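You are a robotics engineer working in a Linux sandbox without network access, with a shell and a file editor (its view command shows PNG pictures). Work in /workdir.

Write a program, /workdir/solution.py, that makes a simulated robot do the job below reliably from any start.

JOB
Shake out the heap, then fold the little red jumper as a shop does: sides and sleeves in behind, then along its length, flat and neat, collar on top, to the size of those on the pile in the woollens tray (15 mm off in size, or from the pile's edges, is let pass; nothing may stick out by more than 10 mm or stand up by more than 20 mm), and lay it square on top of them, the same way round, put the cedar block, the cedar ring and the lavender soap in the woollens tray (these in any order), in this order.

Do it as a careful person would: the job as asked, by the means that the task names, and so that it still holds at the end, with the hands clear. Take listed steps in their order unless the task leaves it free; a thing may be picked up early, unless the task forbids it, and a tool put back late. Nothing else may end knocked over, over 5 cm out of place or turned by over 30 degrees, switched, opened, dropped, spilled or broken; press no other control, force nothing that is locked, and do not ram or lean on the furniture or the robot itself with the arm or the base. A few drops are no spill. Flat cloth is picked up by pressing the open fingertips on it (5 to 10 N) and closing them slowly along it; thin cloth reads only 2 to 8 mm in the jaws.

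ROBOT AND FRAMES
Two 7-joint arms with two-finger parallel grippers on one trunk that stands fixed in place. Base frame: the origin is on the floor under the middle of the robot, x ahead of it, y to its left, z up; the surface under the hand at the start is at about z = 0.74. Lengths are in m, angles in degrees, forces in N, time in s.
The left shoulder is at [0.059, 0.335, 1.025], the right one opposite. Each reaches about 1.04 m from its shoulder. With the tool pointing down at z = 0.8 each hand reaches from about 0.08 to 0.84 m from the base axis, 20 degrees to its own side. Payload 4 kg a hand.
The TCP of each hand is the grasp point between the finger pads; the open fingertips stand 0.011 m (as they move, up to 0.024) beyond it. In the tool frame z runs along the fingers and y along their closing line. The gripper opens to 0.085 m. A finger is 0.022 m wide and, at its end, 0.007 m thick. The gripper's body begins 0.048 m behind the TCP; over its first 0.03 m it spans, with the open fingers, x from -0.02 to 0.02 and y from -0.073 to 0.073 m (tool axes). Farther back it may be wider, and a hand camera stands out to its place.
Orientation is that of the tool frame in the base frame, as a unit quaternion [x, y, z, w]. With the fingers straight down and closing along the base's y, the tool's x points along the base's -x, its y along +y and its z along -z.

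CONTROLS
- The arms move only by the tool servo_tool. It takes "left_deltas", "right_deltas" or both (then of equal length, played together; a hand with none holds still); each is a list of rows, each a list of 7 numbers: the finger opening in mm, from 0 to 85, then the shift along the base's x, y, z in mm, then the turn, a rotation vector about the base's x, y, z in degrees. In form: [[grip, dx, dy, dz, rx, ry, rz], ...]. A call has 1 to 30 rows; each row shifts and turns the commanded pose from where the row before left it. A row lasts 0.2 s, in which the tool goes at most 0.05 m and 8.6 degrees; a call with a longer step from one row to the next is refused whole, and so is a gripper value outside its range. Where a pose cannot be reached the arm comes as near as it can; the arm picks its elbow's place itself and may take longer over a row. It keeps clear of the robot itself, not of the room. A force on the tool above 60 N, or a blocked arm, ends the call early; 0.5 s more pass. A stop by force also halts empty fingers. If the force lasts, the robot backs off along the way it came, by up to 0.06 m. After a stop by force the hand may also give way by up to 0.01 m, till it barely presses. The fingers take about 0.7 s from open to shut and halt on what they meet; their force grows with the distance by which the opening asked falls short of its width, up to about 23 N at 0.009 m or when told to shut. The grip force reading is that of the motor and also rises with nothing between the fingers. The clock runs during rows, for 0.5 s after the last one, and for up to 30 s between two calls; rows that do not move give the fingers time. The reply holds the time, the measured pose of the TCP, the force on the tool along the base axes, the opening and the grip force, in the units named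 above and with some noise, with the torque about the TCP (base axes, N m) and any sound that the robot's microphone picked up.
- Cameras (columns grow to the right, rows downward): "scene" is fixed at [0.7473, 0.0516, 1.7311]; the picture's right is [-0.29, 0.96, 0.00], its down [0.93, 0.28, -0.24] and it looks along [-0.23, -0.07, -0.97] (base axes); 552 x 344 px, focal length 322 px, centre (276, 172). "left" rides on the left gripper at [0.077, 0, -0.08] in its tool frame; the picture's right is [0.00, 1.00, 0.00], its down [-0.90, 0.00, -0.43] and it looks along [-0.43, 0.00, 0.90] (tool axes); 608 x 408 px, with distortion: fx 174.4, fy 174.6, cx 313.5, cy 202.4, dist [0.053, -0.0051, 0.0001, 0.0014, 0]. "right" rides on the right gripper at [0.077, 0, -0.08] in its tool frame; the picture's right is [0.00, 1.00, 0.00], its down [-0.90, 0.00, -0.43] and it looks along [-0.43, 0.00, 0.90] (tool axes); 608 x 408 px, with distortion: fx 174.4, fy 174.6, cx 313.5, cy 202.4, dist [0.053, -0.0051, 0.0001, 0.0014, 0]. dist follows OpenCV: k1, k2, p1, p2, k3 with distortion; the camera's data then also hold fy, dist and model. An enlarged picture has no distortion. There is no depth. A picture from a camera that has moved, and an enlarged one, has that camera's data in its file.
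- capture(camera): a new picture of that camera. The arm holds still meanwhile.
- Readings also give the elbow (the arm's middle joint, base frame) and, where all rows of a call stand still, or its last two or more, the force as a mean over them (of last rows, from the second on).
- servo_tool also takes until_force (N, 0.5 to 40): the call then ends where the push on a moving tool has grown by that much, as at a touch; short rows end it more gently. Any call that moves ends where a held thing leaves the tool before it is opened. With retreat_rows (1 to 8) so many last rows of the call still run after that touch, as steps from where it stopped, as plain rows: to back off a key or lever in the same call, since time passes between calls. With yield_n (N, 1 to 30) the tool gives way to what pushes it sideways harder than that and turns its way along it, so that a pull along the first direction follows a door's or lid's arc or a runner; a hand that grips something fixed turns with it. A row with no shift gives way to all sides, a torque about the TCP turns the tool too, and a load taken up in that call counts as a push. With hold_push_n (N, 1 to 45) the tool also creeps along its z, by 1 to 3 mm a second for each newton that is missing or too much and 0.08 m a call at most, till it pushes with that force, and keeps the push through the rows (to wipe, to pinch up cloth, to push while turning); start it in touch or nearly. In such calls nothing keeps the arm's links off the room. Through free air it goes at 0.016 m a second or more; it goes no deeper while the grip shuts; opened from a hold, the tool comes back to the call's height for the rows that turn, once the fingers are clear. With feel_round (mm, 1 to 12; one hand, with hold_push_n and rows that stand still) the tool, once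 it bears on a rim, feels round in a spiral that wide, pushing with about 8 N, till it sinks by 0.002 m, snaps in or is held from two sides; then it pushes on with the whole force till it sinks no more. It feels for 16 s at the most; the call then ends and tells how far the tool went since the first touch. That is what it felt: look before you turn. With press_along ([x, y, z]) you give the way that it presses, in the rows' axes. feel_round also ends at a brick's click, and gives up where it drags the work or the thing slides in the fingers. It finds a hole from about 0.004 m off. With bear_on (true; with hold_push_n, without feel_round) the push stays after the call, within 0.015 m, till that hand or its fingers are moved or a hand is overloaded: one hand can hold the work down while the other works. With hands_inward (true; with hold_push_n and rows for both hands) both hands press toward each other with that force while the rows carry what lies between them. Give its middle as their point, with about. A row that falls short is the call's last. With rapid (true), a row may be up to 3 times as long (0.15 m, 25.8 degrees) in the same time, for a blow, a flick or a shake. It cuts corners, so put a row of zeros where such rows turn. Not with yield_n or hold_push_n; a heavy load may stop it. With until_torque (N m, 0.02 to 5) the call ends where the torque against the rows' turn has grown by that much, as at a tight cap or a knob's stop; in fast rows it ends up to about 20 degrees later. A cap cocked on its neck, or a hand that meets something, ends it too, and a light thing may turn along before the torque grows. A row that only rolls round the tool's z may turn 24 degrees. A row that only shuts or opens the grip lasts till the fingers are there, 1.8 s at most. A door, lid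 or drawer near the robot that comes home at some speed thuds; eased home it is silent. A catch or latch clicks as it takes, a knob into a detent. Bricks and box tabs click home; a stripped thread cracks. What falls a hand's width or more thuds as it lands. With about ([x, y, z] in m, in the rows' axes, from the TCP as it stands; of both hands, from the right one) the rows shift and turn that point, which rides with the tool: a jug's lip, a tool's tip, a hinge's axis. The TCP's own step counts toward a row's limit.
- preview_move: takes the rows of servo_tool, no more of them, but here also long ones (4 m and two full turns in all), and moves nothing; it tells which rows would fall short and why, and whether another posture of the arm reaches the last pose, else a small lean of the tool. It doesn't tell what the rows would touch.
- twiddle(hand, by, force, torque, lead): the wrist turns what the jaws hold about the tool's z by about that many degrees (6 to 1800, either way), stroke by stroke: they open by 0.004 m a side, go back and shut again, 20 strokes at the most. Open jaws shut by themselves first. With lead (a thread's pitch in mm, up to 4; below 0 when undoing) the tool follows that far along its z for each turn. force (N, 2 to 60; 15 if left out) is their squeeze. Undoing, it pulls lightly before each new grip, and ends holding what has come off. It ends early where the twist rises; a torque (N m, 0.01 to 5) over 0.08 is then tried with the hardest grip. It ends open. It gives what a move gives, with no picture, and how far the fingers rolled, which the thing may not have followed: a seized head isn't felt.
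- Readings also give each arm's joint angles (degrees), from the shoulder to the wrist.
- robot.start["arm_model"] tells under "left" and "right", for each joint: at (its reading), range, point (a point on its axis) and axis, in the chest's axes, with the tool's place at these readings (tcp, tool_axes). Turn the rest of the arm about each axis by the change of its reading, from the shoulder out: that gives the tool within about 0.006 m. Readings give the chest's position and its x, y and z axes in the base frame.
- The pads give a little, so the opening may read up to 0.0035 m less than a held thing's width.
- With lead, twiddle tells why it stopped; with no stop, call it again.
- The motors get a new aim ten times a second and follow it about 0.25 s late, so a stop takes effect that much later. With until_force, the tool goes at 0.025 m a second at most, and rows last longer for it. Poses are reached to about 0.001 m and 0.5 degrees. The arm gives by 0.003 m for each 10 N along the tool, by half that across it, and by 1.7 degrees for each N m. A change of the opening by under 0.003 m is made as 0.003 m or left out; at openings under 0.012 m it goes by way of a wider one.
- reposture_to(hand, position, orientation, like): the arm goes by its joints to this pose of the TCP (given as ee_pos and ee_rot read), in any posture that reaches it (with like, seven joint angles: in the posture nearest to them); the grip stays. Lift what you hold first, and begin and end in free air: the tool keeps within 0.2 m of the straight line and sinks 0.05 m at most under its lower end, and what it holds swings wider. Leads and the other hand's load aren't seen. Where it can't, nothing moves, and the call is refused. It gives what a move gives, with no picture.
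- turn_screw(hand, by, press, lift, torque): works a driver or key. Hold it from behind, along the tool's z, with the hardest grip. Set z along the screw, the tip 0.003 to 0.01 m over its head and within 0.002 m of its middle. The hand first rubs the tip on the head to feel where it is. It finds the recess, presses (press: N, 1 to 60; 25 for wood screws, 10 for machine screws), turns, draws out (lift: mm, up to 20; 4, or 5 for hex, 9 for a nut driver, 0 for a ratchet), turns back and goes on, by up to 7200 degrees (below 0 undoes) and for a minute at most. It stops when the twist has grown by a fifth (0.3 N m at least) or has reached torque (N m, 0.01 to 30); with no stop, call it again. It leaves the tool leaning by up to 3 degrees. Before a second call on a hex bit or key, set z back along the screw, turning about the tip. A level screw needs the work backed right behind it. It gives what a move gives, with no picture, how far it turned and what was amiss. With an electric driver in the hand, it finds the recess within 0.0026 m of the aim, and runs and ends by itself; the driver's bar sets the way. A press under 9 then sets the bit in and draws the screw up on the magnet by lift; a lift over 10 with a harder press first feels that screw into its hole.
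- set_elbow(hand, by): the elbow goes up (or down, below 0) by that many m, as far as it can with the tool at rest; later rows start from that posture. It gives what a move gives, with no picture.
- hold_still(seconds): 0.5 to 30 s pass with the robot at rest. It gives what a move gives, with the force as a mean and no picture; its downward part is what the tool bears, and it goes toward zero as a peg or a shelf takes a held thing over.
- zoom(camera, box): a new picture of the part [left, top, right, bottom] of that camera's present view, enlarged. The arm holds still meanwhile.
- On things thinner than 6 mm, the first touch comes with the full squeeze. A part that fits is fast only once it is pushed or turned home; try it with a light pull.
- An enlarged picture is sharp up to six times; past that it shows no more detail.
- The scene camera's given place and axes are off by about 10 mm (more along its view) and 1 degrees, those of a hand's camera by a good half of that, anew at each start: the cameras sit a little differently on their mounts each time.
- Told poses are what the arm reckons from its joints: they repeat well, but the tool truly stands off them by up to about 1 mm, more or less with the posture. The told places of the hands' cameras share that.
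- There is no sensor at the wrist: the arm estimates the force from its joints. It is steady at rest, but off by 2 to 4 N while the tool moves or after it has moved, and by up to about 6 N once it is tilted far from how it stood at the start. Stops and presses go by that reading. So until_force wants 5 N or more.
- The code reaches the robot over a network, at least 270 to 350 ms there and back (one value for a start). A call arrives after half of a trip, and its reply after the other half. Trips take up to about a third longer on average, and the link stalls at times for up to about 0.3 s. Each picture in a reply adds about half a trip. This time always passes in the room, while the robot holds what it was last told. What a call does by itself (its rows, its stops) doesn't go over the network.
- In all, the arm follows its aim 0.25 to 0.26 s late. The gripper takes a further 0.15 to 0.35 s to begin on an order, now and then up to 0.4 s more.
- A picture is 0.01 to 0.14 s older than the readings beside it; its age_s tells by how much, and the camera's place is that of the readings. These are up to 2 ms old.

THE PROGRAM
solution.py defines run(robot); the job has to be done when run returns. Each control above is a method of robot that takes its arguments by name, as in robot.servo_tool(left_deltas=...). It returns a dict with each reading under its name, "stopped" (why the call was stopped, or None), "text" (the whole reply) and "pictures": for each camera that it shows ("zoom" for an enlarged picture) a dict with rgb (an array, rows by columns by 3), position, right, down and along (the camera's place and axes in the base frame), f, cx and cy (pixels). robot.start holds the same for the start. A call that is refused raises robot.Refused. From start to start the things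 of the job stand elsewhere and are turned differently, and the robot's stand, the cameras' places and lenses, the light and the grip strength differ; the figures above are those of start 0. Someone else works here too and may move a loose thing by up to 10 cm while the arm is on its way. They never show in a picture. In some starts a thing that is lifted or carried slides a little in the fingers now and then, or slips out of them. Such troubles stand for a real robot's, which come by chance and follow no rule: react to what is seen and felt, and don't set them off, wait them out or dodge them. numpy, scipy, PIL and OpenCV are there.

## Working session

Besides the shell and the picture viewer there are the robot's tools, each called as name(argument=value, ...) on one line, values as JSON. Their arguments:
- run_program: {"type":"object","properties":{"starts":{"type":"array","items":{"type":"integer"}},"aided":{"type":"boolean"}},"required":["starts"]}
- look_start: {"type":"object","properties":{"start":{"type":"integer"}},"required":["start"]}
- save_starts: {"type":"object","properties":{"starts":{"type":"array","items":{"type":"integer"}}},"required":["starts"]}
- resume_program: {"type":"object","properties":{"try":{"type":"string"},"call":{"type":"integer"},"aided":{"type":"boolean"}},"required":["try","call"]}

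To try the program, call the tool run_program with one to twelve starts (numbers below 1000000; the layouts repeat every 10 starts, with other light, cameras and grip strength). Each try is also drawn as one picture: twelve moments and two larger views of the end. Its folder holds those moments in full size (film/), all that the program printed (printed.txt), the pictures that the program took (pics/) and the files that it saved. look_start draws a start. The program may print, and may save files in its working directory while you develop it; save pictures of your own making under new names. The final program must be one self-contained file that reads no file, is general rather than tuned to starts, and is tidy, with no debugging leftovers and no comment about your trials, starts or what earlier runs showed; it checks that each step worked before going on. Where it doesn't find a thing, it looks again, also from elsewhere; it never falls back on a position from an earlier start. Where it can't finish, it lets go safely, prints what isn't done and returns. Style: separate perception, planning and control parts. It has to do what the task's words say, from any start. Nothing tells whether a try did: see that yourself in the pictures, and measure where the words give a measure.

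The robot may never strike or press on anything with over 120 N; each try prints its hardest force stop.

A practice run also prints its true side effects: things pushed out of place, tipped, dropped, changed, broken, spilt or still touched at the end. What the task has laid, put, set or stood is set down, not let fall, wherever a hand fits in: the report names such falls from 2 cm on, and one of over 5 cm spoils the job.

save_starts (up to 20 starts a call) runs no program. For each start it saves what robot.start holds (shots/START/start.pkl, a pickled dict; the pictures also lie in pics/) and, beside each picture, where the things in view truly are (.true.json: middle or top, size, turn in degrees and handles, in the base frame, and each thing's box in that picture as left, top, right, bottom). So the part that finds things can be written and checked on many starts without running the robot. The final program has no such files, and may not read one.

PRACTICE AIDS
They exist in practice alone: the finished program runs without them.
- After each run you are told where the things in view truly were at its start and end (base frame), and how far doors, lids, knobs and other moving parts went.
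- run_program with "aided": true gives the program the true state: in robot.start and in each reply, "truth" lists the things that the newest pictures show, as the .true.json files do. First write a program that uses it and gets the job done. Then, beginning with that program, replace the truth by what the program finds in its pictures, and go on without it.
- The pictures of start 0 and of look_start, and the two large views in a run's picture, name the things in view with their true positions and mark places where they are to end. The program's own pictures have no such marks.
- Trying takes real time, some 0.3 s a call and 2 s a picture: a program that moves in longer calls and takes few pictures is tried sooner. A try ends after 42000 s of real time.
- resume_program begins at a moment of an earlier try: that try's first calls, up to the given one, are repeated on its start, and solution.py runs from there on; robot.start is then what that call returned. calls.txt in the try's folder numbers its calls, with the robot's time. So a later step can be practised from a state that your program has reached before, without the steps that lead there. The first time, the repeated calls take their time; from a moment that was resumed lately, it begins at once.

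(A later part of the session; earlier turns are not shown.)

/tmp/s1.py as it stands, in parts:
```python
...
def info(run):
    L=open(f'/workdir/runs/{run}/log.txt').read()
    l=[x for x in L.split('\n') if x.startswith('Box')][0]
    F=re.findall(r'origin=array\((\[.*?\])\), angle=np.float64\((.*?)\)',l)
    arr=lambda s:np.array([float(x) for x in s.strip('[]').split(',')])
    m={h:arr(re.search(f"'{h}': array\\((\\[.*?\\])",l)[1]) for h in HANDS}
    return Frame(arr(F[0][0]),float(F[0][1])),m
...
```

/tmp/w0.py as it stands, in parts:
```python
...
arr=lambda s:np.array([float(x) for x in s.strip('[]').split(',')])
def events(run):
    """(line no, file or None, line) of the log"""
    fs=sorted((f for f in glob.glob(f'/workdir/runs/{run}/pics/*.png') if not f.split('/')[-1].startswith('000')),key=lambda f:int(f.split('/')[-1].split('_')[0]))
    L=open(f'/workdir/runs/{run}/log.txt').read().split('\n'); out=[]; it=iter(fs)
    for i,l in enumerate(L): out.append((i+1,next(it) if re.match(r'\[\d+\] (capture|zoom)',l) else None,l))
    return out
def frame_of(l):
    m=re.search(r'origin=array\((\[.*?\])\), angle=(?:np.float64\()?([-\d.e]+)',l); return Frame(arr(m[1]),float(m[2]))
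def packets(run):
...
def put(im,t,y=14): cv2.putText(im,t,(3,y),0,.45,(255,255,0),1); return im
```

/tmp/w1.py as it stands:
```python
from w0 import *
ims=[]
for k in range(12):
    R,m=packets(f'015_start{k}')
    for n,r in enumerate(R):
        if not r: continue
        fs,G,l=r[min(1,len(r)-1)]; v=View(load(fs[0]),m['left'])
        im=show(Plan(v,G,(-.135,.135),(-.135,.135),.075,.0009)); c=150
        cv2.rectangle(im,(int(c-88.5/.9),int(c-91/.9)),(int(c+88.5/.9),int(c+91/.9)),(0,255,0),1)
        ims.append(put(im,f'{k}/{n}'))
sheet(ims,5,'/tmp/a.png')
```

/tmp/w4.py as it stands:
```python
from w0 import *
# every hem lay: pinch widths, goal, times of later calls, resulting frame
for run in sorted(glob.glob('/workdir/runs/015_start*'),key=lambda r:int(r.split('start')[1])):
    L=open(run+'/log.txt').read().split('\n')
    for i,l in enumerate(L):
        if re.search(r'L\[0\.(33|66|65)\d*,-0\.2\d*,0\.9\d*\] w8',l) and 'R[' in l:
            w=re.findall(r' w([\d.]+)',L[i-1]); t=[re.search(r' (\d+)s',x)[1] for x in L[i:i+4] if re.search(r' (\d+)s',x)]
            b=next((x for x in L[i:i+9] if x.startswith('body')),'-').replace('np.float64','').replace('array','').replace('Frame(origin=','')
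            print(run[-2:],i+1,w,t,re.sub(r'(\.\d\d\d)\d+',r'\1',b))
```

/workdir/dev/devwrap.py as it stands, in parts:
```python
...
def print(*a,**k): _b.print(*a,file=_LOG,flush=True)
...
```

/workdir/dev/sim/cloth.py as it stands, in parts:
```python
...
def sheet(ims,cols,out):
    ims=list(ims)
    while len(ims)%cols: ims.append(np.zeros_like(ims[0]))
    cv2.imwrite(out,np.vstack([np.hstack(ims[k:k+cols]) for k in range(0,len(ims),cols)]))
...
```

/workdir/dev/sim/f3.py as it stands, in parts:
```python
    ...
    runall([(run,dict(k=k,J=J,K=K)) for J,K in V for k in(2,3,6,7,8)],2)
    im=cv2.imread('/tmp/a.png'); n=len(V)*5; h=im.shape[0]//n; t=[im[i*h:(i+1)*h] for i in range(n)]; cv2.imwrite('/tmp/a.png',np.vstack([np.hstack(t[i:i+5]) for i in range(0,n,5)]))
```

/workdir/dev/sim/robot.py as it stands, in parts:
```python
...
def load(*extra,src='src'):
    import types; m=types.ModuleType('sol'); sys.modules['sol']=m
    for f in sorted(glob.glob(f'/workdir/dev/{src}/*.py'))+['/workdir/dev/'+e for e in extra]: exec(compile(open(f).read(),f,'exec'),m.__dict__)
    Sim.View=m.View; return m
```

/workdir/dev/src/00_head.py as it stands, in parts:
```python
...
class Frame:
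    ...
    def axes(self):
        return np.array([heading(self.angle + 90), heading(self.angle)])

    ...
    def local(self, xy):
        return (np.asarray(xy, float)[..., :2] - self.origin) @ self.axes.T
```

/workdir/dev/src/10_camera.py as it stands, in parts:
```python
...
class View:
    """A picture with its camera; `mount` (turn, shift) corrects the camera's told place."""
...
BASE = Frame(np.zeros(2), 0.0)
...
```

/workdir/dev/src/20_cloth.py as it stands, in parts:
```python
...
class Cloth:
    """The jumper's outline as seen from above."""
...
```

```bash
cd /tmp; cat > w7.py <<'EOF'
from w0 import *
import pickle
out=[]
for k in map(int,sys.argv[1:]):
    run=f'015_start{k}'; G,m=info(run); E=events(run); z=None; kind=''; pos={}
    for j,(i,f,l) in enumerate(E):
        if f and 'zoom' in f and l.split()[2]=='right': z=f; kind=E[j+1][2][:5]; h=.01 if kind=='strip' else .004; C=None; n=0
        mm=re.findall(r'([LR])(\[[-\d.,]+\]) w',l)
        if mm and 'servo' in l:
            n=n+1 if z else 9; pos={{'L':'left','R':'right'}[a]:arr(b) for a,b in mm}
        if 'repos' in l: n=9
        if f and 'capture' in l and z and n in(1,2):
            hand=l.split()[2]
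            if hand in pos and pos[hand][2]<.88 and pos[hand][1]<-.1:
                C=C or Cloth(View(load(z),m['right']),h); v=View(load(f),m[hand]); O=Cloth(v,h)
                ax=np.array(v.axes)@[0,.43,0]; 
                t=v.axes@np.array([0,-.43,.903]); xy=(pos[hand]+t*(0.744-pos[hand][2])/t[2])[:2]
                out.append((k,i,hand,kind,xy,C.mask,C.plan.seen,O.mask,O.plan.seen,np.clip(O.plan.rgb,0,255).astype(np.uint8)))
                a=out[-1]; c=np.round((BASE.local(xy)-C.plan.corner)/C.plan.step).astype(int); sl=(slice(max(0,c[1]-70),c[1]+70),slice(c[0]-70,c[0]+70))
                out[-1]=a[:5]+tuple(x[sl].copy() for x in a[5:])
pickle.dump(out,open(f'/tmp/hov{sys.argv[1]}.pkl','wb')); print(len(out))
EOF
export OMP_NUM_THREADS=1; python3 w7.py 0 1 2 3 4 5 & python3 w7.py 6 7 8 9 10 11; wait
cat > w8.py <<'EOF'
from w0 import *
import pickle
H=pickle.load(open('/tmp/hov0.pkl','rb'))+pickle.load(open('/tmp/hov6.pkl','rb')); R=[]
for k,i,hand,kind,xy,a,sa,b,sb,rgb in H:
    if a.shape!=(140,140): continue
    near=np.hypot(*(np.mgrid[:140,:140]-70))<30
    d=near&sb&sa&(a!=b); r=cv2.distanceTransform(d.astype(np.uint8),cv2.DIST_L2,5).max()
    im=np.clip(rgb[...,::-1]*1.3,0,255).astype(np.uint8).copy(); cv2.drawContours(im,cv2.findContours(a.astype(np.uint8),0,1)[0],-1,(0,255,0),1); cv2.drawContours(im,cv2.findContours(b.astype(np.uint8),0,1)[0],-1,(255,0,0),1); cv2.circle(im,(70,70),30,(0,0,0),1)
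    R.append((r,put(im[::-1,::-1].copy(),f'{k}:{i}{hand[0]} {r:.1f}')))
R.sort(key=lambda x:-x[0]); print(np.round([r for r,_ in R],1)); sheet([im for _,im in R[:50]],10,'/tmp/a.png')
EOF
python3 w8.py
```

```text
137
144
[12.4 12.  12.  12.  12.  12.   9.   7.6  5.   5.   5.   5.   5.   4.4  4.4  4.2  4.   4.   4.   3.6  3.6  3.6  3.2  3.2  3.   3.   3.   3.   2.8  2.8  2.8  2.8  2.2  2.2  2.2  2.2  2.2  2.2  2.2
  2.2  2.2  2.   2.   2.   2.   2.   2.   2.   2.   2.   2.   2.   2.   2.   2.   2.   2.   2.   2.   2.   2.   2.   2.   2.   2.   2.   2.   2.   2.   2.   2.   2.   2.   2.   2.   2.   2.   2.
  2.   2.   1.4  1.4  1.4  1.4  1.4  1.4  1.4  1.4  1.4  1.4  1.4  1.4  1.4  1.4  1.4  1.4  1.4  1.4  1.4  1.4  1.4  1.4  1.4  1.4  1.   1.   1.   1.   1.   1.   1.   1.   1.   1.   1.   1.   1.
  1.   1.   1.   1.   1.   1.   1.   1.   1.   1.   1.   1.   1.   1.   1.   1.   1.   1.   1.   1.   1.   1.   1.   1.   1.   1.   1.   1.   1.   1.   1.   1.   1.   1.   1.   1.   1.   1.   1.
  1.   1.   1.   1.   1.   1.   1.   1.   1.   1.   1.   1.   1.   1.   1.   1.   1.   1.   1.   1.   1.   1.   1.   1.   1.   1.   1.   1.   1.   1.   1.   1.   1.   1.   1.   1.   1.   1.   1.
  1.   1.   1.   1.   1.   1.   1.   1.   1.   1.   1.   1.   1.   1.   1.   1.   1.   1.   1.   1.   1.   1.   1.   1.   1.   1.   1.   1.   1.   1.   1.   1.   1.   1.   1.   1.   1.   1.   1.
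  1.   1.   1.   1.   1.   1.   1.   1.   1.   1.   1.   1.   1.   1.   1.   1.   1.   1.   1.   1.   0.   0.   0.   0.   0.   0.   0.   0.   0.   0.   0.   0.   0.   0.   0.   0.   0.   0.   0.
  0.   0.   0.   0.   0.   0.   0.   0. ]
```

View /tmp/a.png

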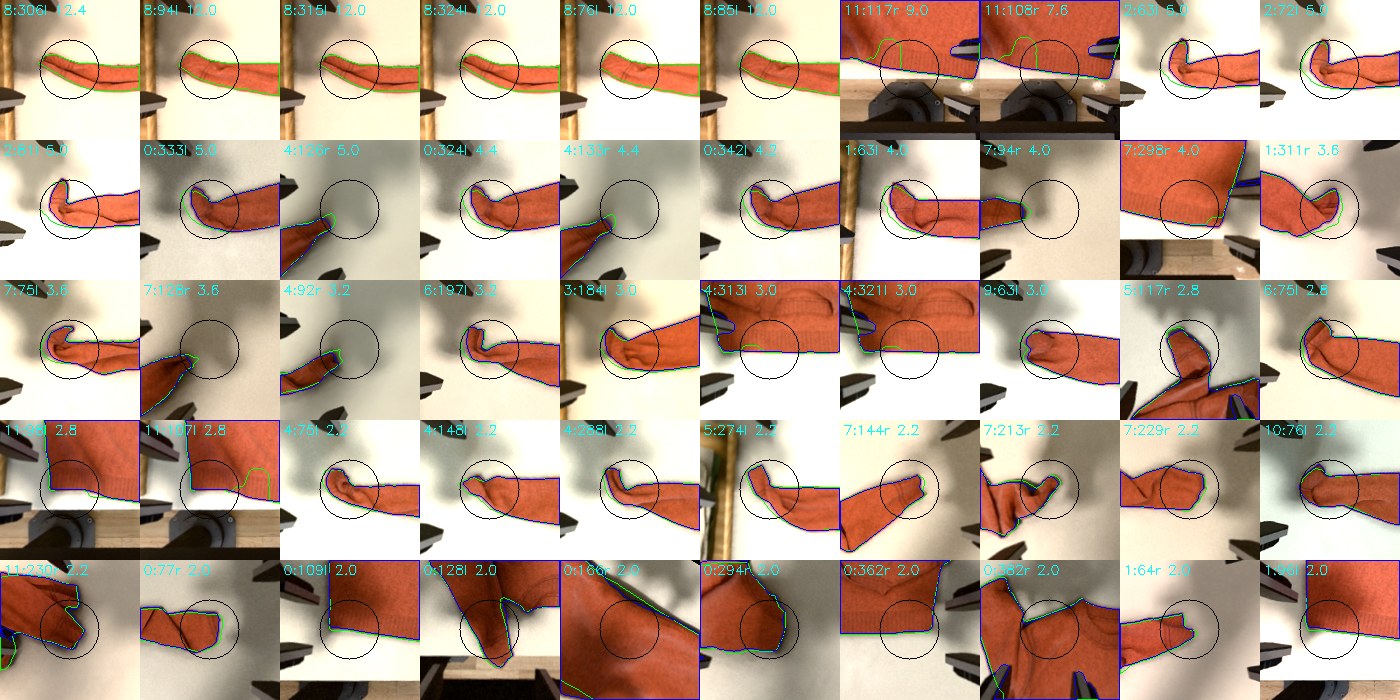

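```bash
cd /tmp; cat > w9.py <<'EOF'
from w0 import *
D=[];C=[]
for k in range(12):
    L=open(f'/workdir/runs/015_start{k}/log.txt').read().split('\n'); last=None
    for l in L:
        if re.search(r'R\[0\.45\d*,-0\.19\d*,0\.92\d*\] w8',l): last='d'
        if re.search(r'L\[0\.64\d*,-0\.15\d*,0\.92\d*\] w8',l): last='c'; ry=float(re.search(r'R\[[\d.]+,([-\d.]+)',l)[1])
        if l.startswith('strand') and last:
            a,b=[arr(x) for x in re.findall(r'xy=array\((\[.*?\])',l)]
            (D if last=='d' else C).append(np.r_[a,b] if last=='d' else np.r_[a,b-[0,ry]]); last=None
print(len(D),np.sort(np.array(D)[:,1]),np.sort(np.array(D)[:,0])); print(np.array(C))
EOF
python3 w9.py; python3 w4.py
```

```text
68 [-0.209 -0.205 -0.204 -0.197 -0.197 -0.196 -0.196 -0.195 -0.194 -0.191 -0.188 -0.186 -0.185 -0.183 -0.181 -0.178 -0.178 -0.177 -0.175 -0.172 -0.171 -0.171 -0.17  -0.17  -0.169 -0.169 -0.169 -0.168
 -0.167 -0.167 -0.163 -0.163 -0.163 -0.161 -0.16  -0.16  -0.159 -0.159 -0.159 -0.158 -0.158 -0.157 -0.157 -0.156 -0.155 -0.155 -0.153 -0.152 -0.15  -0.149 -0.147 -0.145 -0.144 -0.142 -0.139 -0.138
 -0.138 -0.137 -0.137 -0.137 -0.134 -0.132 -0.132 -0.13  -0.125 -0.112 -0.108 -0.087] [0.399 0.422 0.423 0.43  0.431 0.435 0.436 0.436 0.436 0.437 0.438 0.439 0.439 0.44  0.442 0.442 0.443 0.443 0.446 0.446 0.447 0.449 0.45  0.45  0.45  0.451 0.452 0.453 0.453 0.453 0.453 0.454 0.454
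 0.455 0.455 0.455 0.455 0.455 0.455 0.455 0.455 0.455 0.456 0.456 0.457 0.458 0.458 0.458 0.458 0.459 0.459 0.461 0.461 0.462 0.462 0.462 0.463 0.464 0.466 0.468 0.469 0.469 0.47  0.471 0.474 0.476
 0.476 0.478]
[[ 0.671 -0.157  0.665 -0.001]
 [ 0.651 -0.153  0.651  0.001]
 [ 0.672 -0.157  0.674 -0.008]
 [ 0.659 -0.166  0.66  -0.016]
 [ 0.679 -0.145  0.662 -0.008]
 [ 0.662 -0.17   0.659  0.008]
 [ 0.649 -0.168  0.653 -0.01 ]
 [ 0.643 -0.144  0.65   0.009]
 [ 0.677 -0.162  0.662  0.004]
 [ 0.664 -0.157  0.674  0.006]
 [ 0.662 -0.166  0.661  0.005]
 [ 0.667 -0.15   0.659  0.003]
 [ 0.657 -0.165  0.664 -0.001]
 [ 0.664 -0.174  0.668  0.001]
 [ 0.666 -0.124  0.657  0.002]
 [ 0.661 -0.152  0.667 -0.006]
 [ 0.663 -0.162  0.654  0.012]
 [ 0.654 -0.16   0.672  0.009]
 [ 0.663 -0.162  0.657  0.017]
 [ 0.661 -0.156  0.666  0.004]
 [ 0.649 -0.164  0.665  0.008]
 [ 0.667 -0.163  0.669  0.001]
 [ 0.671 -0.157  0.658  0.001]
 [ 0.672 -0.164  0.666  0.004]
 [ 0.666 -0.15   0.662 -0.004]
 [ 0.666 -0.162  0.659  0.013]
 [ 0.669 -0.166  0.675 -0.002]]
t0 99 ['1.6', '1.9'] ['69', '6', '4', '10'] body ([ 0.306, -0.323]), angle=(-7.340)) [-0.     0.363] -6.1 False True False
t0 114 ['1.9', '1.9'] ['102', '8', '5', '15'] body ([ 0.68 , -0.391]), angle=(-180.947)) [-0.006  0.358] -181.8 True True False
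t0 367 ['1.9', '2.6'] ['72', '6', '6', '11'] body ([ 0.305, -0.328]), angle=(-7.775)) [-0.001  0.362] -5.5 True True True
t1 86 ['1.9', '1.9'] ['80', '5', '6', '11'] body ([ 0.307, -0.322]), angle=(-7.144)) [0.003 0.362] -5.2 False True False
t1 101 ['2.7', '1.9'] ['106', '6', '4', '16'] body ([ 0.681, -0.39 ]), angle=(-182.895)) [-0.006  0.353] -185.5 True True False
t1 333 ['1.9', '2.4'] ['120', '7', '10', '13'] body ([ 0.306, -0.318]), angle=(-9.469)) [0.07 0.35] 4.0 False False False
t1 348 ['2.4', '2.7'] ['124', '9', '4', '19'] body ([ 0.686, -0.389]), angle=(-178.130)) [0.002 0.353] -174.6 True True False
t2 106 ['1.6', '2.0'] ['79', '6', '7', '11'] body ([ 0.305, -0.323]), angle=(-8.016)) [-0.004  0.363] -7.8 True True True
t2 287 ['2.0', '2.0'] ['93', '8', '10', '12'] body ([ 0.309, -0.327]), angle=(-8.486)) [-0.     0.359] -9.1 True True True
t3 209 ['1.5', '2.1'] ['83', '4', '7', '10'] body ([ 0.307, -0.324]), angle=(-6.826)) [-0.002  0.358] -5.2 False True False
t3 224 ['2.1', '2.4'] ['108', '7', '6', '13'] body ([ 0.684, -0.388]), angle=(-178.798)) [-0.005  0.352] -174.4 True True True
t4 189 ['2.0', '2.0'] ['113', '16', '6', '10'] -
t4 327 ['2.4', '2.0'] ['113', '8', '9', '12'] body ([ 0.304, -0.323]), angle=(-4.724)) [-0.005  0.357] -5.3 False True False
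t4 342 ['2.0', '2.0'] ['117', '7', '5', '16'] body ([ 0.681, -0.384]), angle=(-181.279)) [-0.007  0.352] -183.0 True True False
t5 103 ['2.9', '2.9'] ['86', '6', '6', '11'] body ([ 0.303, -0.327]), angle=(-7.705)) [-0.012  0.355] -7.4 True True False
t5 299 ['2.4', '2.9'] ['75', '7', '8', '9'] body ([ 0.306, -0.326]), angle=(-8.016)) [-0.007  0.355] -10.6 False True False
t5 314 ['2.9', '2.9'] ['117', '9', '7', '14'] body ([ 0.678, -0.407]), angle=(-184.655)) [0.002 0.341] -182.4 True True False
t6 98 ['2.5', '1.5'] ['146', '25', '8', '12'] -
t6 220 ['2.9', '2.1'] ['99', '4', '8', '12'] body ([ 0.296, -0.333]), angle=(-5.546)) [-0.004  0.352] -7.6 False True False
t6 235 ['3.2', '2.5'] ['80', '7', '4', '14'] body ([ 0.684, -0.389]), angle=(-184.081)) [-0.004  0.358] -186.4 True True False
t7 168 ['2.1', '2.7'] ['77', '5', '4', '10'] body ([ 0.298, -0.323]), angle=(-8.464)) [-0.008  0.357] -9.4 True True True
t7 269 ['1.5', '2.7'] ['118', '6', '6', '12'] body ([ 0.283, -0.3  ]), angle=(-8.899)) [-0.012  0.356] -10.9 False False True
t7 303 ['3.3', '3.6'] ['95', '6', '3', '13'] body ([ 0.685, -0.386]), angle=(-175.105)) [-0.009  0.329] -177.9 True False True
t7 334 ['3.3', '3.9'] ['89', '8', '4', '16'] body ([ 0.678, -0.386]), angle=(-175.476)) [-0.01   0.329] -177.2 True False True
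t7 365 ['3.6', '3.9'] ['138', '10', '8', '16'] body ([ 0.676, -0.387]), angle=(-178.791)) [0.004 0.333] -177.0 True False False
t8 117 ['2.9', '1.7'] ['77', '6', '7', '10'] body ([ 0.308, -0.327]), angle=(-6.464)) [-0.007  0.354] -4.0 True True True
t8 349 ['2.0', '2.3'] ['78', '4', '5', '9'] body ([ 0.306, -0.321]), angle=(-5.851)) [0.005 0.359] -5.6 False True True
t8 364 ['2.3', '2.0'] ['109', '8', '7', '14'] body ([ 0.683, -0.39 ]), angle=(-185.274)) [-0.005  0.351] -185.2 True True False
t9 86 ['1.7', '2.3'] ['91', '6', '9', '11'] body ([ 0.309, -0.319]), angle=(-7.972)) [0.001 0.346] -6.8 False False False
t9 101 ['2.3', '2.3'] ['146', '7', '6', '14'] body ([ 0.7  , -0.391]), angle=(-182.574)) [-0.005  0.35 ] -182.2 True True False
t9 334 ['1.7', '2.3'] ['114', '7', '8', '14'] body ([ 0.3  , -0.321]), angle=(-8.111)) [-0.004  0.358] -8.2 False True False
t9 349 ['2.3', '2.9'] ['130', '8', '4', '16'] body ([ 0.694, -0.393]), angle=(-180.752)) [0.002 0.353] -179.0 True True False
10 99 ['2.0', '2.5'] ['114', '6', '6', '10'] body ([ 0.294, -0.312]), angle=(-7.758)) [-0.004  0.354] -9.1 False True False
10 114 ['2.5', '3.5'] ['138', '8', '7', '14'] body ([ 0.681, -0.394]), angle=(-179.878)) [0.008 0.328] -177.6 True False False
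10 145 ['3.5', '4.5'] ['133', '8', '7', '14'] body ([ 0.682, -0.384]), angle=(-179.364)) [-0.003  0.335] -179.6 True True False
10 323 ['2.7', '2.5'] ['110', '8', '8', '15'] body ([ 0.308, -0.32 ]), angle=(-10.127)) [0.013 0.346] -8.3 False True False
10 338 ['2.5', '2.7'] ['91', '6', '5', '18'] body ([ 0.7  , -0.385]), angle=(-181.155)) [-0.004  0.354] -180.7 True True False
11 88 ['1.1', '2.0'] ['142', '7', '7', '10'] body ([ 0.256, -0.282]), angle=(-5.580)) [-0.004  0.358] -7.6 False False False
11 122 ['2.0', '2.0'] ['144', '8', '5', '17'] body ([ 0.678, -0.395]), angle=(-181.545)) [-0.001  0.356] -181.6 True True False
```

```bash
cd /tmp; OMP_NUM_THREADS=1 python3 w1.py; for k in 0 1 2 3 4 5 6 7 8 9 10 11; do echo "== $k"; grep -E "^(ROUND|packet)" /workdir/runs/015_start$k/log.txt | sed -e 's/np.float64//g' -e 's/packet Frame(origin=array([^{]*//' -e "s/{'name.*'top_z'/top_z/" -e "s/'own_corners.*//" -e "s/'//g" | awk '/ROUND/{print substr($0,1,8); n=0; next} {n++; if(n==2) print}' | cut -c1-330; done
```

```text
== 0
ROUND 0 
{edges: [-87, 84, -95, 81], ext: [-87, 86, -96, 85], size: [171, 176], ang: (-10.1), n: 24095, h: [29, 38, 74, 74], bulge: [33, 79], faults: ["the packet isnt square on the pile", something stands up from the packet]} top_z: 0.837, 
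ROUND 1 
{edges: [-95, 94, -95, 94], ext: [-96, 99, -94, 91], size: [188, 189], ang: (9.2), n: 29551, h: [22, 35, 74, 74], bulge: [15, -73], faults: ["the collar isnt on top", "the packets size is off", "the packet isnt square on the pile", something stands up from the packet]} top_z: 0.834, 
== 1
ROUND 0 
{edges: [-94, 90, -95, 85], ext: [-95, 90, -97, 83], size: [184, 180], ang: (-6.0), n: 27162, h: [25, 32, 73, 74], bulge: [30, 76], faults: [something stands up from the packet]} top_z: 0.835, 
ROUND 1 
{edges: [-90, 84, -95, 87], ext: [-96, 87, -96, 85], size: [174, 182], ang: (2.3), n: 26704, h: [24, 33, 74, 74], bulge: [44, 76], faults: [something stands up from the packet]} top_z: 0.836, 
== 2
ROUND 0 
{edges: [-44, 112, -120, 55], ext: [-52, 121, -120, 59], size: [156, 175], ang: (5.3), n: 21345, h: [22, 34, 39, 46], bulge: [92, -77], faults: ["the packets size is off", "the packet isnt square on the pile", something stands up from the packet]} top_z: 0.836, 
ROUND 1 
{edges: [-90, 92, -96, 85], ext: [-90, 94, -96, 81], size: [182, 181], ang: (5.2), n: 27202, h: [23, 33, 71, 74], bulge: [-18, -85], faults: [something stands up from the packet]} top_z: 0.836, 
== 3
ROUND 0 
ROUND 1 
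{edges: [-94, 88, -93, 90], ext: [-95, 91, -93, 89], size: [182, 183], ang: (2.1), n: 28170, h: [23, 33, 73, 74], bulge: [28, -79], faults: [something stands up from the packet]} top_z: 0.834, 
== 4
ROUND 0 
ROUND 1 
{edges: [-89, 83, -98, 85], ext: [-90, 83, -98, 87], size: [172, 183], ang: (-8.3), n: 25800, h: [27, 39, 74, 74], bulge: [46, 82], faults: ["the packet isnt square on the pile", something stands up from the packet]} top_z: 0.839, 
== 5
ROUND 0 
{edges: [-87, 83, -95, 89], ext: [-87, 89, -95, 88], size: [170, 184], ang: (12.0), n: 26639, h: [20, 31, 65, 74], bulge: [2, -77], faults: ["the collar isnt on top", "the packet isnt square on the pile", something stands up from the packet]} top_z: 0.833, 
ROUND 1 
{edges: [-94, 80, -95, 82], ext: [-99, 85, -96, 83], size: [175, 177], ang: (1.5), n: 26701, h: [22, 30, 36, 74], bulge: None, faults: []} top_z: 0.834, 
== 6
ROUND 0 
ROUND 1 
{edges: [-104, 90, -97, 86], ext: [-108, 91, -99, 81], size: [194, 183], ang: (0.6), n: 29642, h: [23, 30, 74, 74], bulge: [7, -85], faults: [the packet is rucked up, "the packets size is off", "the packet isnt square on the pile", something stands up from the packet]} top_z: 0.834, 
== 7
ROUND 0 
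ROUND 1 
== 8
ROUND 0 
{edges: [-86, 96, -106, 69], ext: [-86, 97, -106, 71], size: [181, 175], ang: (2.9), n: 24319, h: [22, 37, 67, 74], bulge: [15, -88], faults: ["the packet isnt square on the pile", something stands up from the packet]} top_z: 0.837, 
ROUND 1 
{edges: [-98, 90, -95, 92], ext: [-100, 94, -95, 88], size: [188, 187], ang: (-6.8), n: 30080, h: [23, 31, 73, 74], bulge: [10, 82], faults: ["the collar isnt on top", "the packets size is off", something stands up from the packet]} top_z: 0.831, 
== 9
ROUND 0 
{edges: [-92, 90, -94, 87], ext: [-92, 95, -96, 85], size: [182, 181], ang: (-0.9), n: 27668, h: [24, 33, 68, 74], bulge: [40, 71], faults: [something stands up from the packet]} top_z: 0.835, 
ROUND 1 
== 10
ROUND 0 
{edges: [-118, 62, -118, 52], ext: [-135, 68, -120, 56], size: [180, 170], ang: (-13.7), n: 22833, h: [17, 30, 33, 74], bulge: None, faults: [the packet is rucked up, "the packets size is off", "the packet isnt square on the pile", something sticks out of the packet]} top_z: 0.831, 
ROUND 1 
{edges: [-90, 84, -99, 82], ext: [-93, 89, -99, 79], size: [174, 181], ang: (5.1), n: 26644, h: [23, 31, 57, 74], bulge: [-19, -85], faults: [the packet is rucked up, something stands up from the packet]} top_z: 0.836, 
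== 11
ROUND 0 
ROUND 1 
```

View /tmp/a.png

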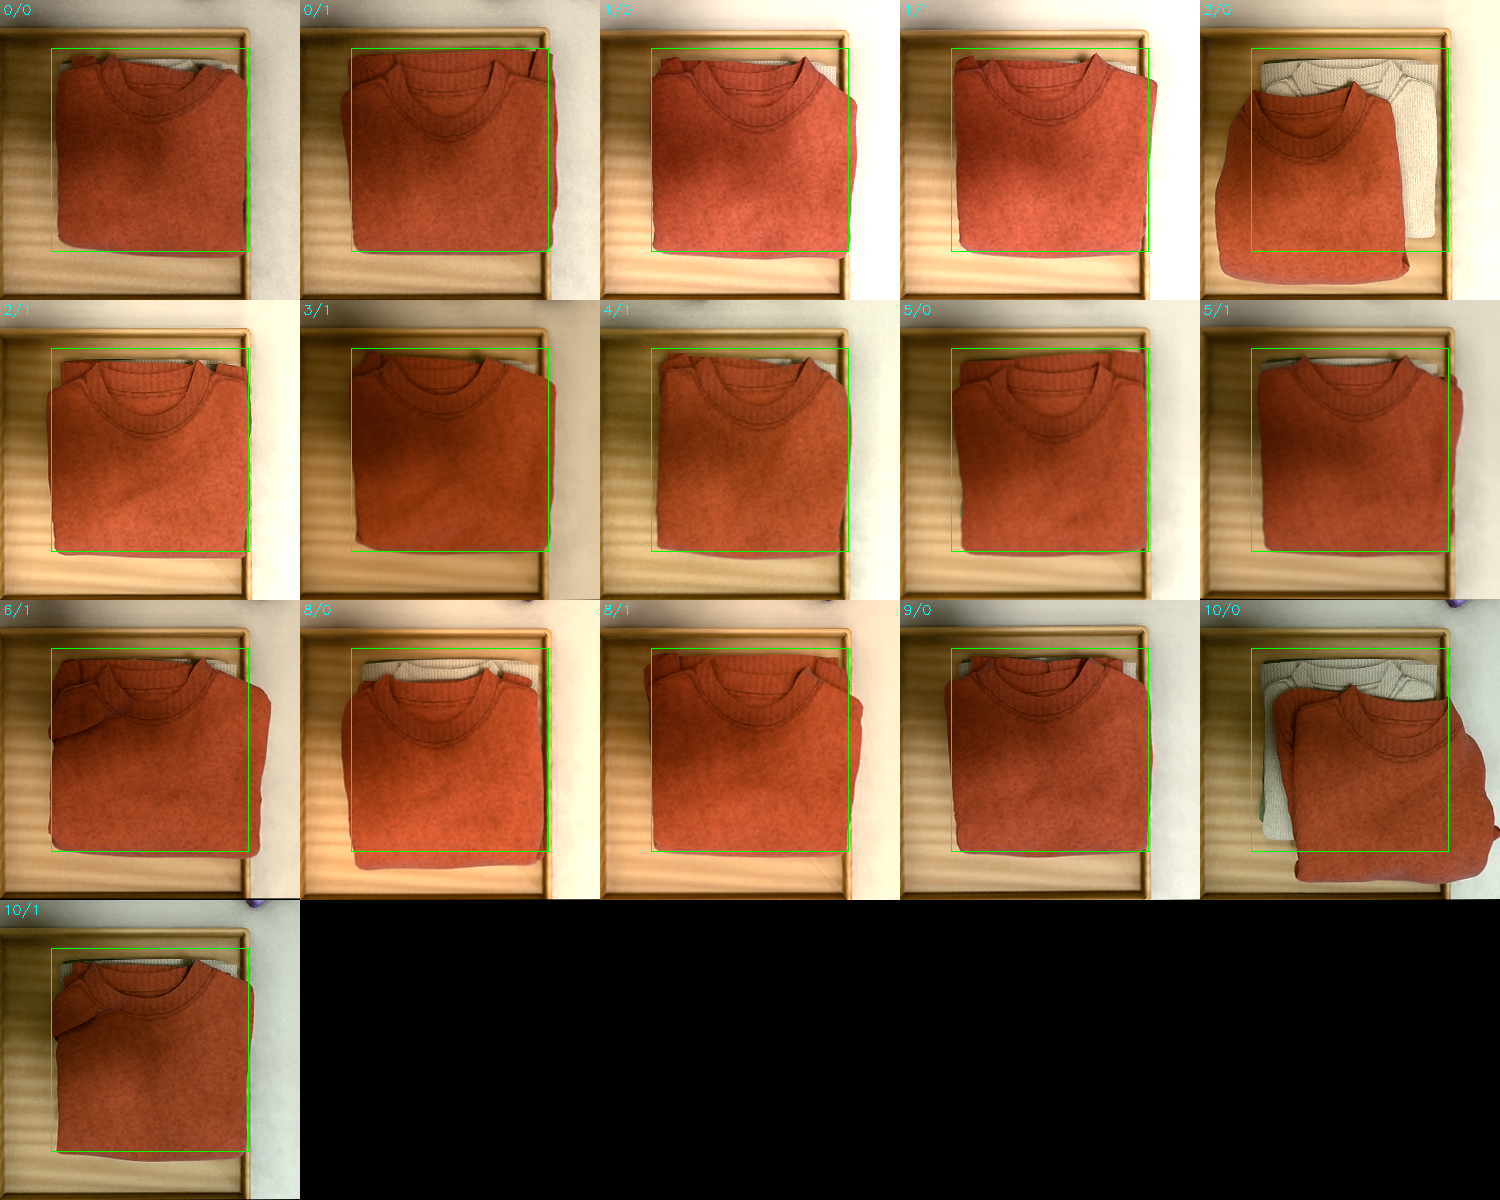

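```bash
cd /workdir; python3 - <<'EOF'
import json,glob
for k in (0,3):
    d=json.load(open(sorted(glob.glob(f'shots/{k}/pics/*scene*.true.json'))[0]))
    for t in (d['things'] if isinstance(d,dict) else d): print({a:b for a,b in t.items() if a!='box'})
    if isinstance(d,dict): print({a:b for a,b in d.items() if a!='things'})
EOF
grep -E "^packet" runs/015_start3/log.txt | sed -e 's/.*{.name/name/' | head -3; ls runs/015_start3; cat runs/015_start3/printed.txt | head -30
```

```text
{'name': 'little red jumper', 'centre': [0.471, -0.312, 0.764], 'corners': [[0.374, -0.371, 0.742], [0.549, -0.41, 0.742], [0.545, -0.265, 0.743], [0.426, -0.243, 0.753]], 'top_z': 0.828, 'own_corners': [[0.484, -0.216, 0.745], [0.559, -0.398, 0.743], [0.496, -0.355, 0.748], [0.416, -0.318, 0.743]], 'lies_open': 0.2, 'neck': [0.537, -0.288, 0.741]}
{'name': 'cedar block', 'centre': [0.666, 0.179, 0.75], 'size': [0.045, 0.028, 0.02], 'yaw': -82.0, 'tilt': 0, 'foot_top_z': [0.74, 0.76]}
{'name': 'woollens tray', 'top': [0.415, 0.075, 0.745], 'size': [0.258, 0.278], 'yaw': -88.0}
{'name': 'cedar ring', 'centre': [0.631, -0.098, 0.748], 'size': [0.038, 0.036, 0.017], 'yaw': 74.0, 'tilt': 0, 'foot_top_z': [0.74, 0.757]}
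{'name': 'lavender soap', 'centre': [0.717, -0.227, 0.75], 'size': [0.05, 0.032, 0.02], 'yaw': -65.0, 'tilt': 0, 'foot_top_z': [0.74, 0.76]}
{'name': 'folded jumper', 'centre': [0.435, 0.045, 0.783], 'size': [0.184, 0.183, 0.026], 'yaw': -87.0, 'tilt': 0, 'foot_top_z': [0.771, 0.796]}
{'name': 'folded jumper', 'centre': [0.439, 0.053, 0.758], 'size': [0.184, 0.183, 0.026], 'yaw': -90.0, 'tilt': 0, 'foot_top_z': [0.744, 0.772]}
{'name': 'woollens tray', 'centre': [0.415, 0.075, 0.751], 'size': [0.27, 0.29, 0.022], 'yaw': -88.0, 'tilt': 0, 'foot_top_z': [0.74, 0.762]}
{'time_s': 0.0}
{'name': 'little red jumper', 'centre': [0.464, -0.33, 0.763], 'corners': [[0.37, -0.298, 0.764], [0.485, -0.415, 0.747], [0.56, -0.353, 0.764], [0.475, -0.214, 0.746]], 'top_z': 0.81, 'own_corners': [[0.377, -0.369, 0.742], [0.375, -0.301, 0.743], [0.463, -0.256, 0.753], [0.527, -0.364, 0.745]], 'lies_open': 0.2, 'neck': [0.486, -0.276, 0.742]}
{'name': 'cedar block', 'centre': [0.713, 0.145, 0.75], 'size': [0.045, 0.028, 0.02], 'yaw': -75.0, 'tilt': 0, 'foot_top_z': [0.74, 0.76]}
{'name': 'woollens tray', 'top': [0.429, 0.034, 0.745], 'size': [0.258, 0.278], 'yaw': -88.0}
{'name': 'cedar ring', 'centre': [0.747, -0.148, 0.748], 'size': [0.038, 0.036, 0.017], 'yaw': 127.0, 'tilt': 0, 'foot_top_z': [0.74, 0.757]}
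{'name': 'lavender soap', 'centre': [0.632, -0.105, 0.75], 'size': [0.05, 0.032, 0.02], 'yaw': -85.0, 'tilt': 0, 'foot_top_z': [0.74, 0.76]}
{'name': 'folded jumper', 'centre': [0.449, 0.005, 0.783], 'size': [0.184, 0.183, 0.026], 'yaw': -87.0, 'tilt': 0, 'foot_top_z': [0.771, 0.796]}
{'name': 'folded jumper', 'centre': [0.453, 0.013, 0.758], 'size': [0.184, 0.183, 0.026], 'yaw': -90.0, 'tilt': 0, 'foot_top_z': [0.744, 0.772]}
{'name': 'woollens tray', 'centre': [0.429, 0.034, 0.751], 'size': [0.27, 0.29, 0.022], 'yaw': -88.0, 'tilt': 0, 'foot_top_z': [0.74, 0.762]}
{'time_s': 0.0}
name': 'little red jumper', 'centre': [0.424, 0.0, 0.812], 'corners': [[0.366, 0.088, 0.816], [0.366, -0.082, 0.814], [0.51, -0.088, 0.819], [0.538, 0.086, 0.796]], 'top_z': 0.839, 'own_corners': [[0.403, 0.01, 0.802], [0.371, -0.035, 0.822], [0.499, -0.047, 0.817], [0.49, 0.027, 0.801]], 'lies_open': 0.22, 'neck': [0.523, 0.016, 0.8]}
name': 'little red jumper', 'centre': [0.424, 0.0, 0.81], 'corners': [[0.363, 0.088, 0.809], [0.362, -0.081, 0.821], [0.509, -0.088, 0.82], [0.537, 0.086, 0.795]], 'top_z': 0.834, 'own_corners': [[0.402, 0.01, 0.802], [0.371, -0.035, 0.82], [0.498, -0.047, 0.817], [0.49, 0.027, 0.801]], 'lies_open': 0.23, 'neck': [0.523, 0.016, 0.8]}
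name': 'little red jumper', 'centre': [0.423, 0.0, 0.81], 'corners': [[0.363, 0.088, 0.807], [0.361, -0.08, 0.821], [0.508, -0.088, 0.82], [0.537, 0.086, 0.795]], 'top_z': 0.835, 'own_corners': [[0.402, 0.01, 0.802], [0.37, -0.035, 0.82], [0.497, -0.047, 0.816], [0.49, 0.027, 0.801]], 'lies_open': 0.23, 'neck': [0.522, 0.016, 0.8]}
calls.txt
film
film.png
log.txt
pics
printed.txt
solution.py
```

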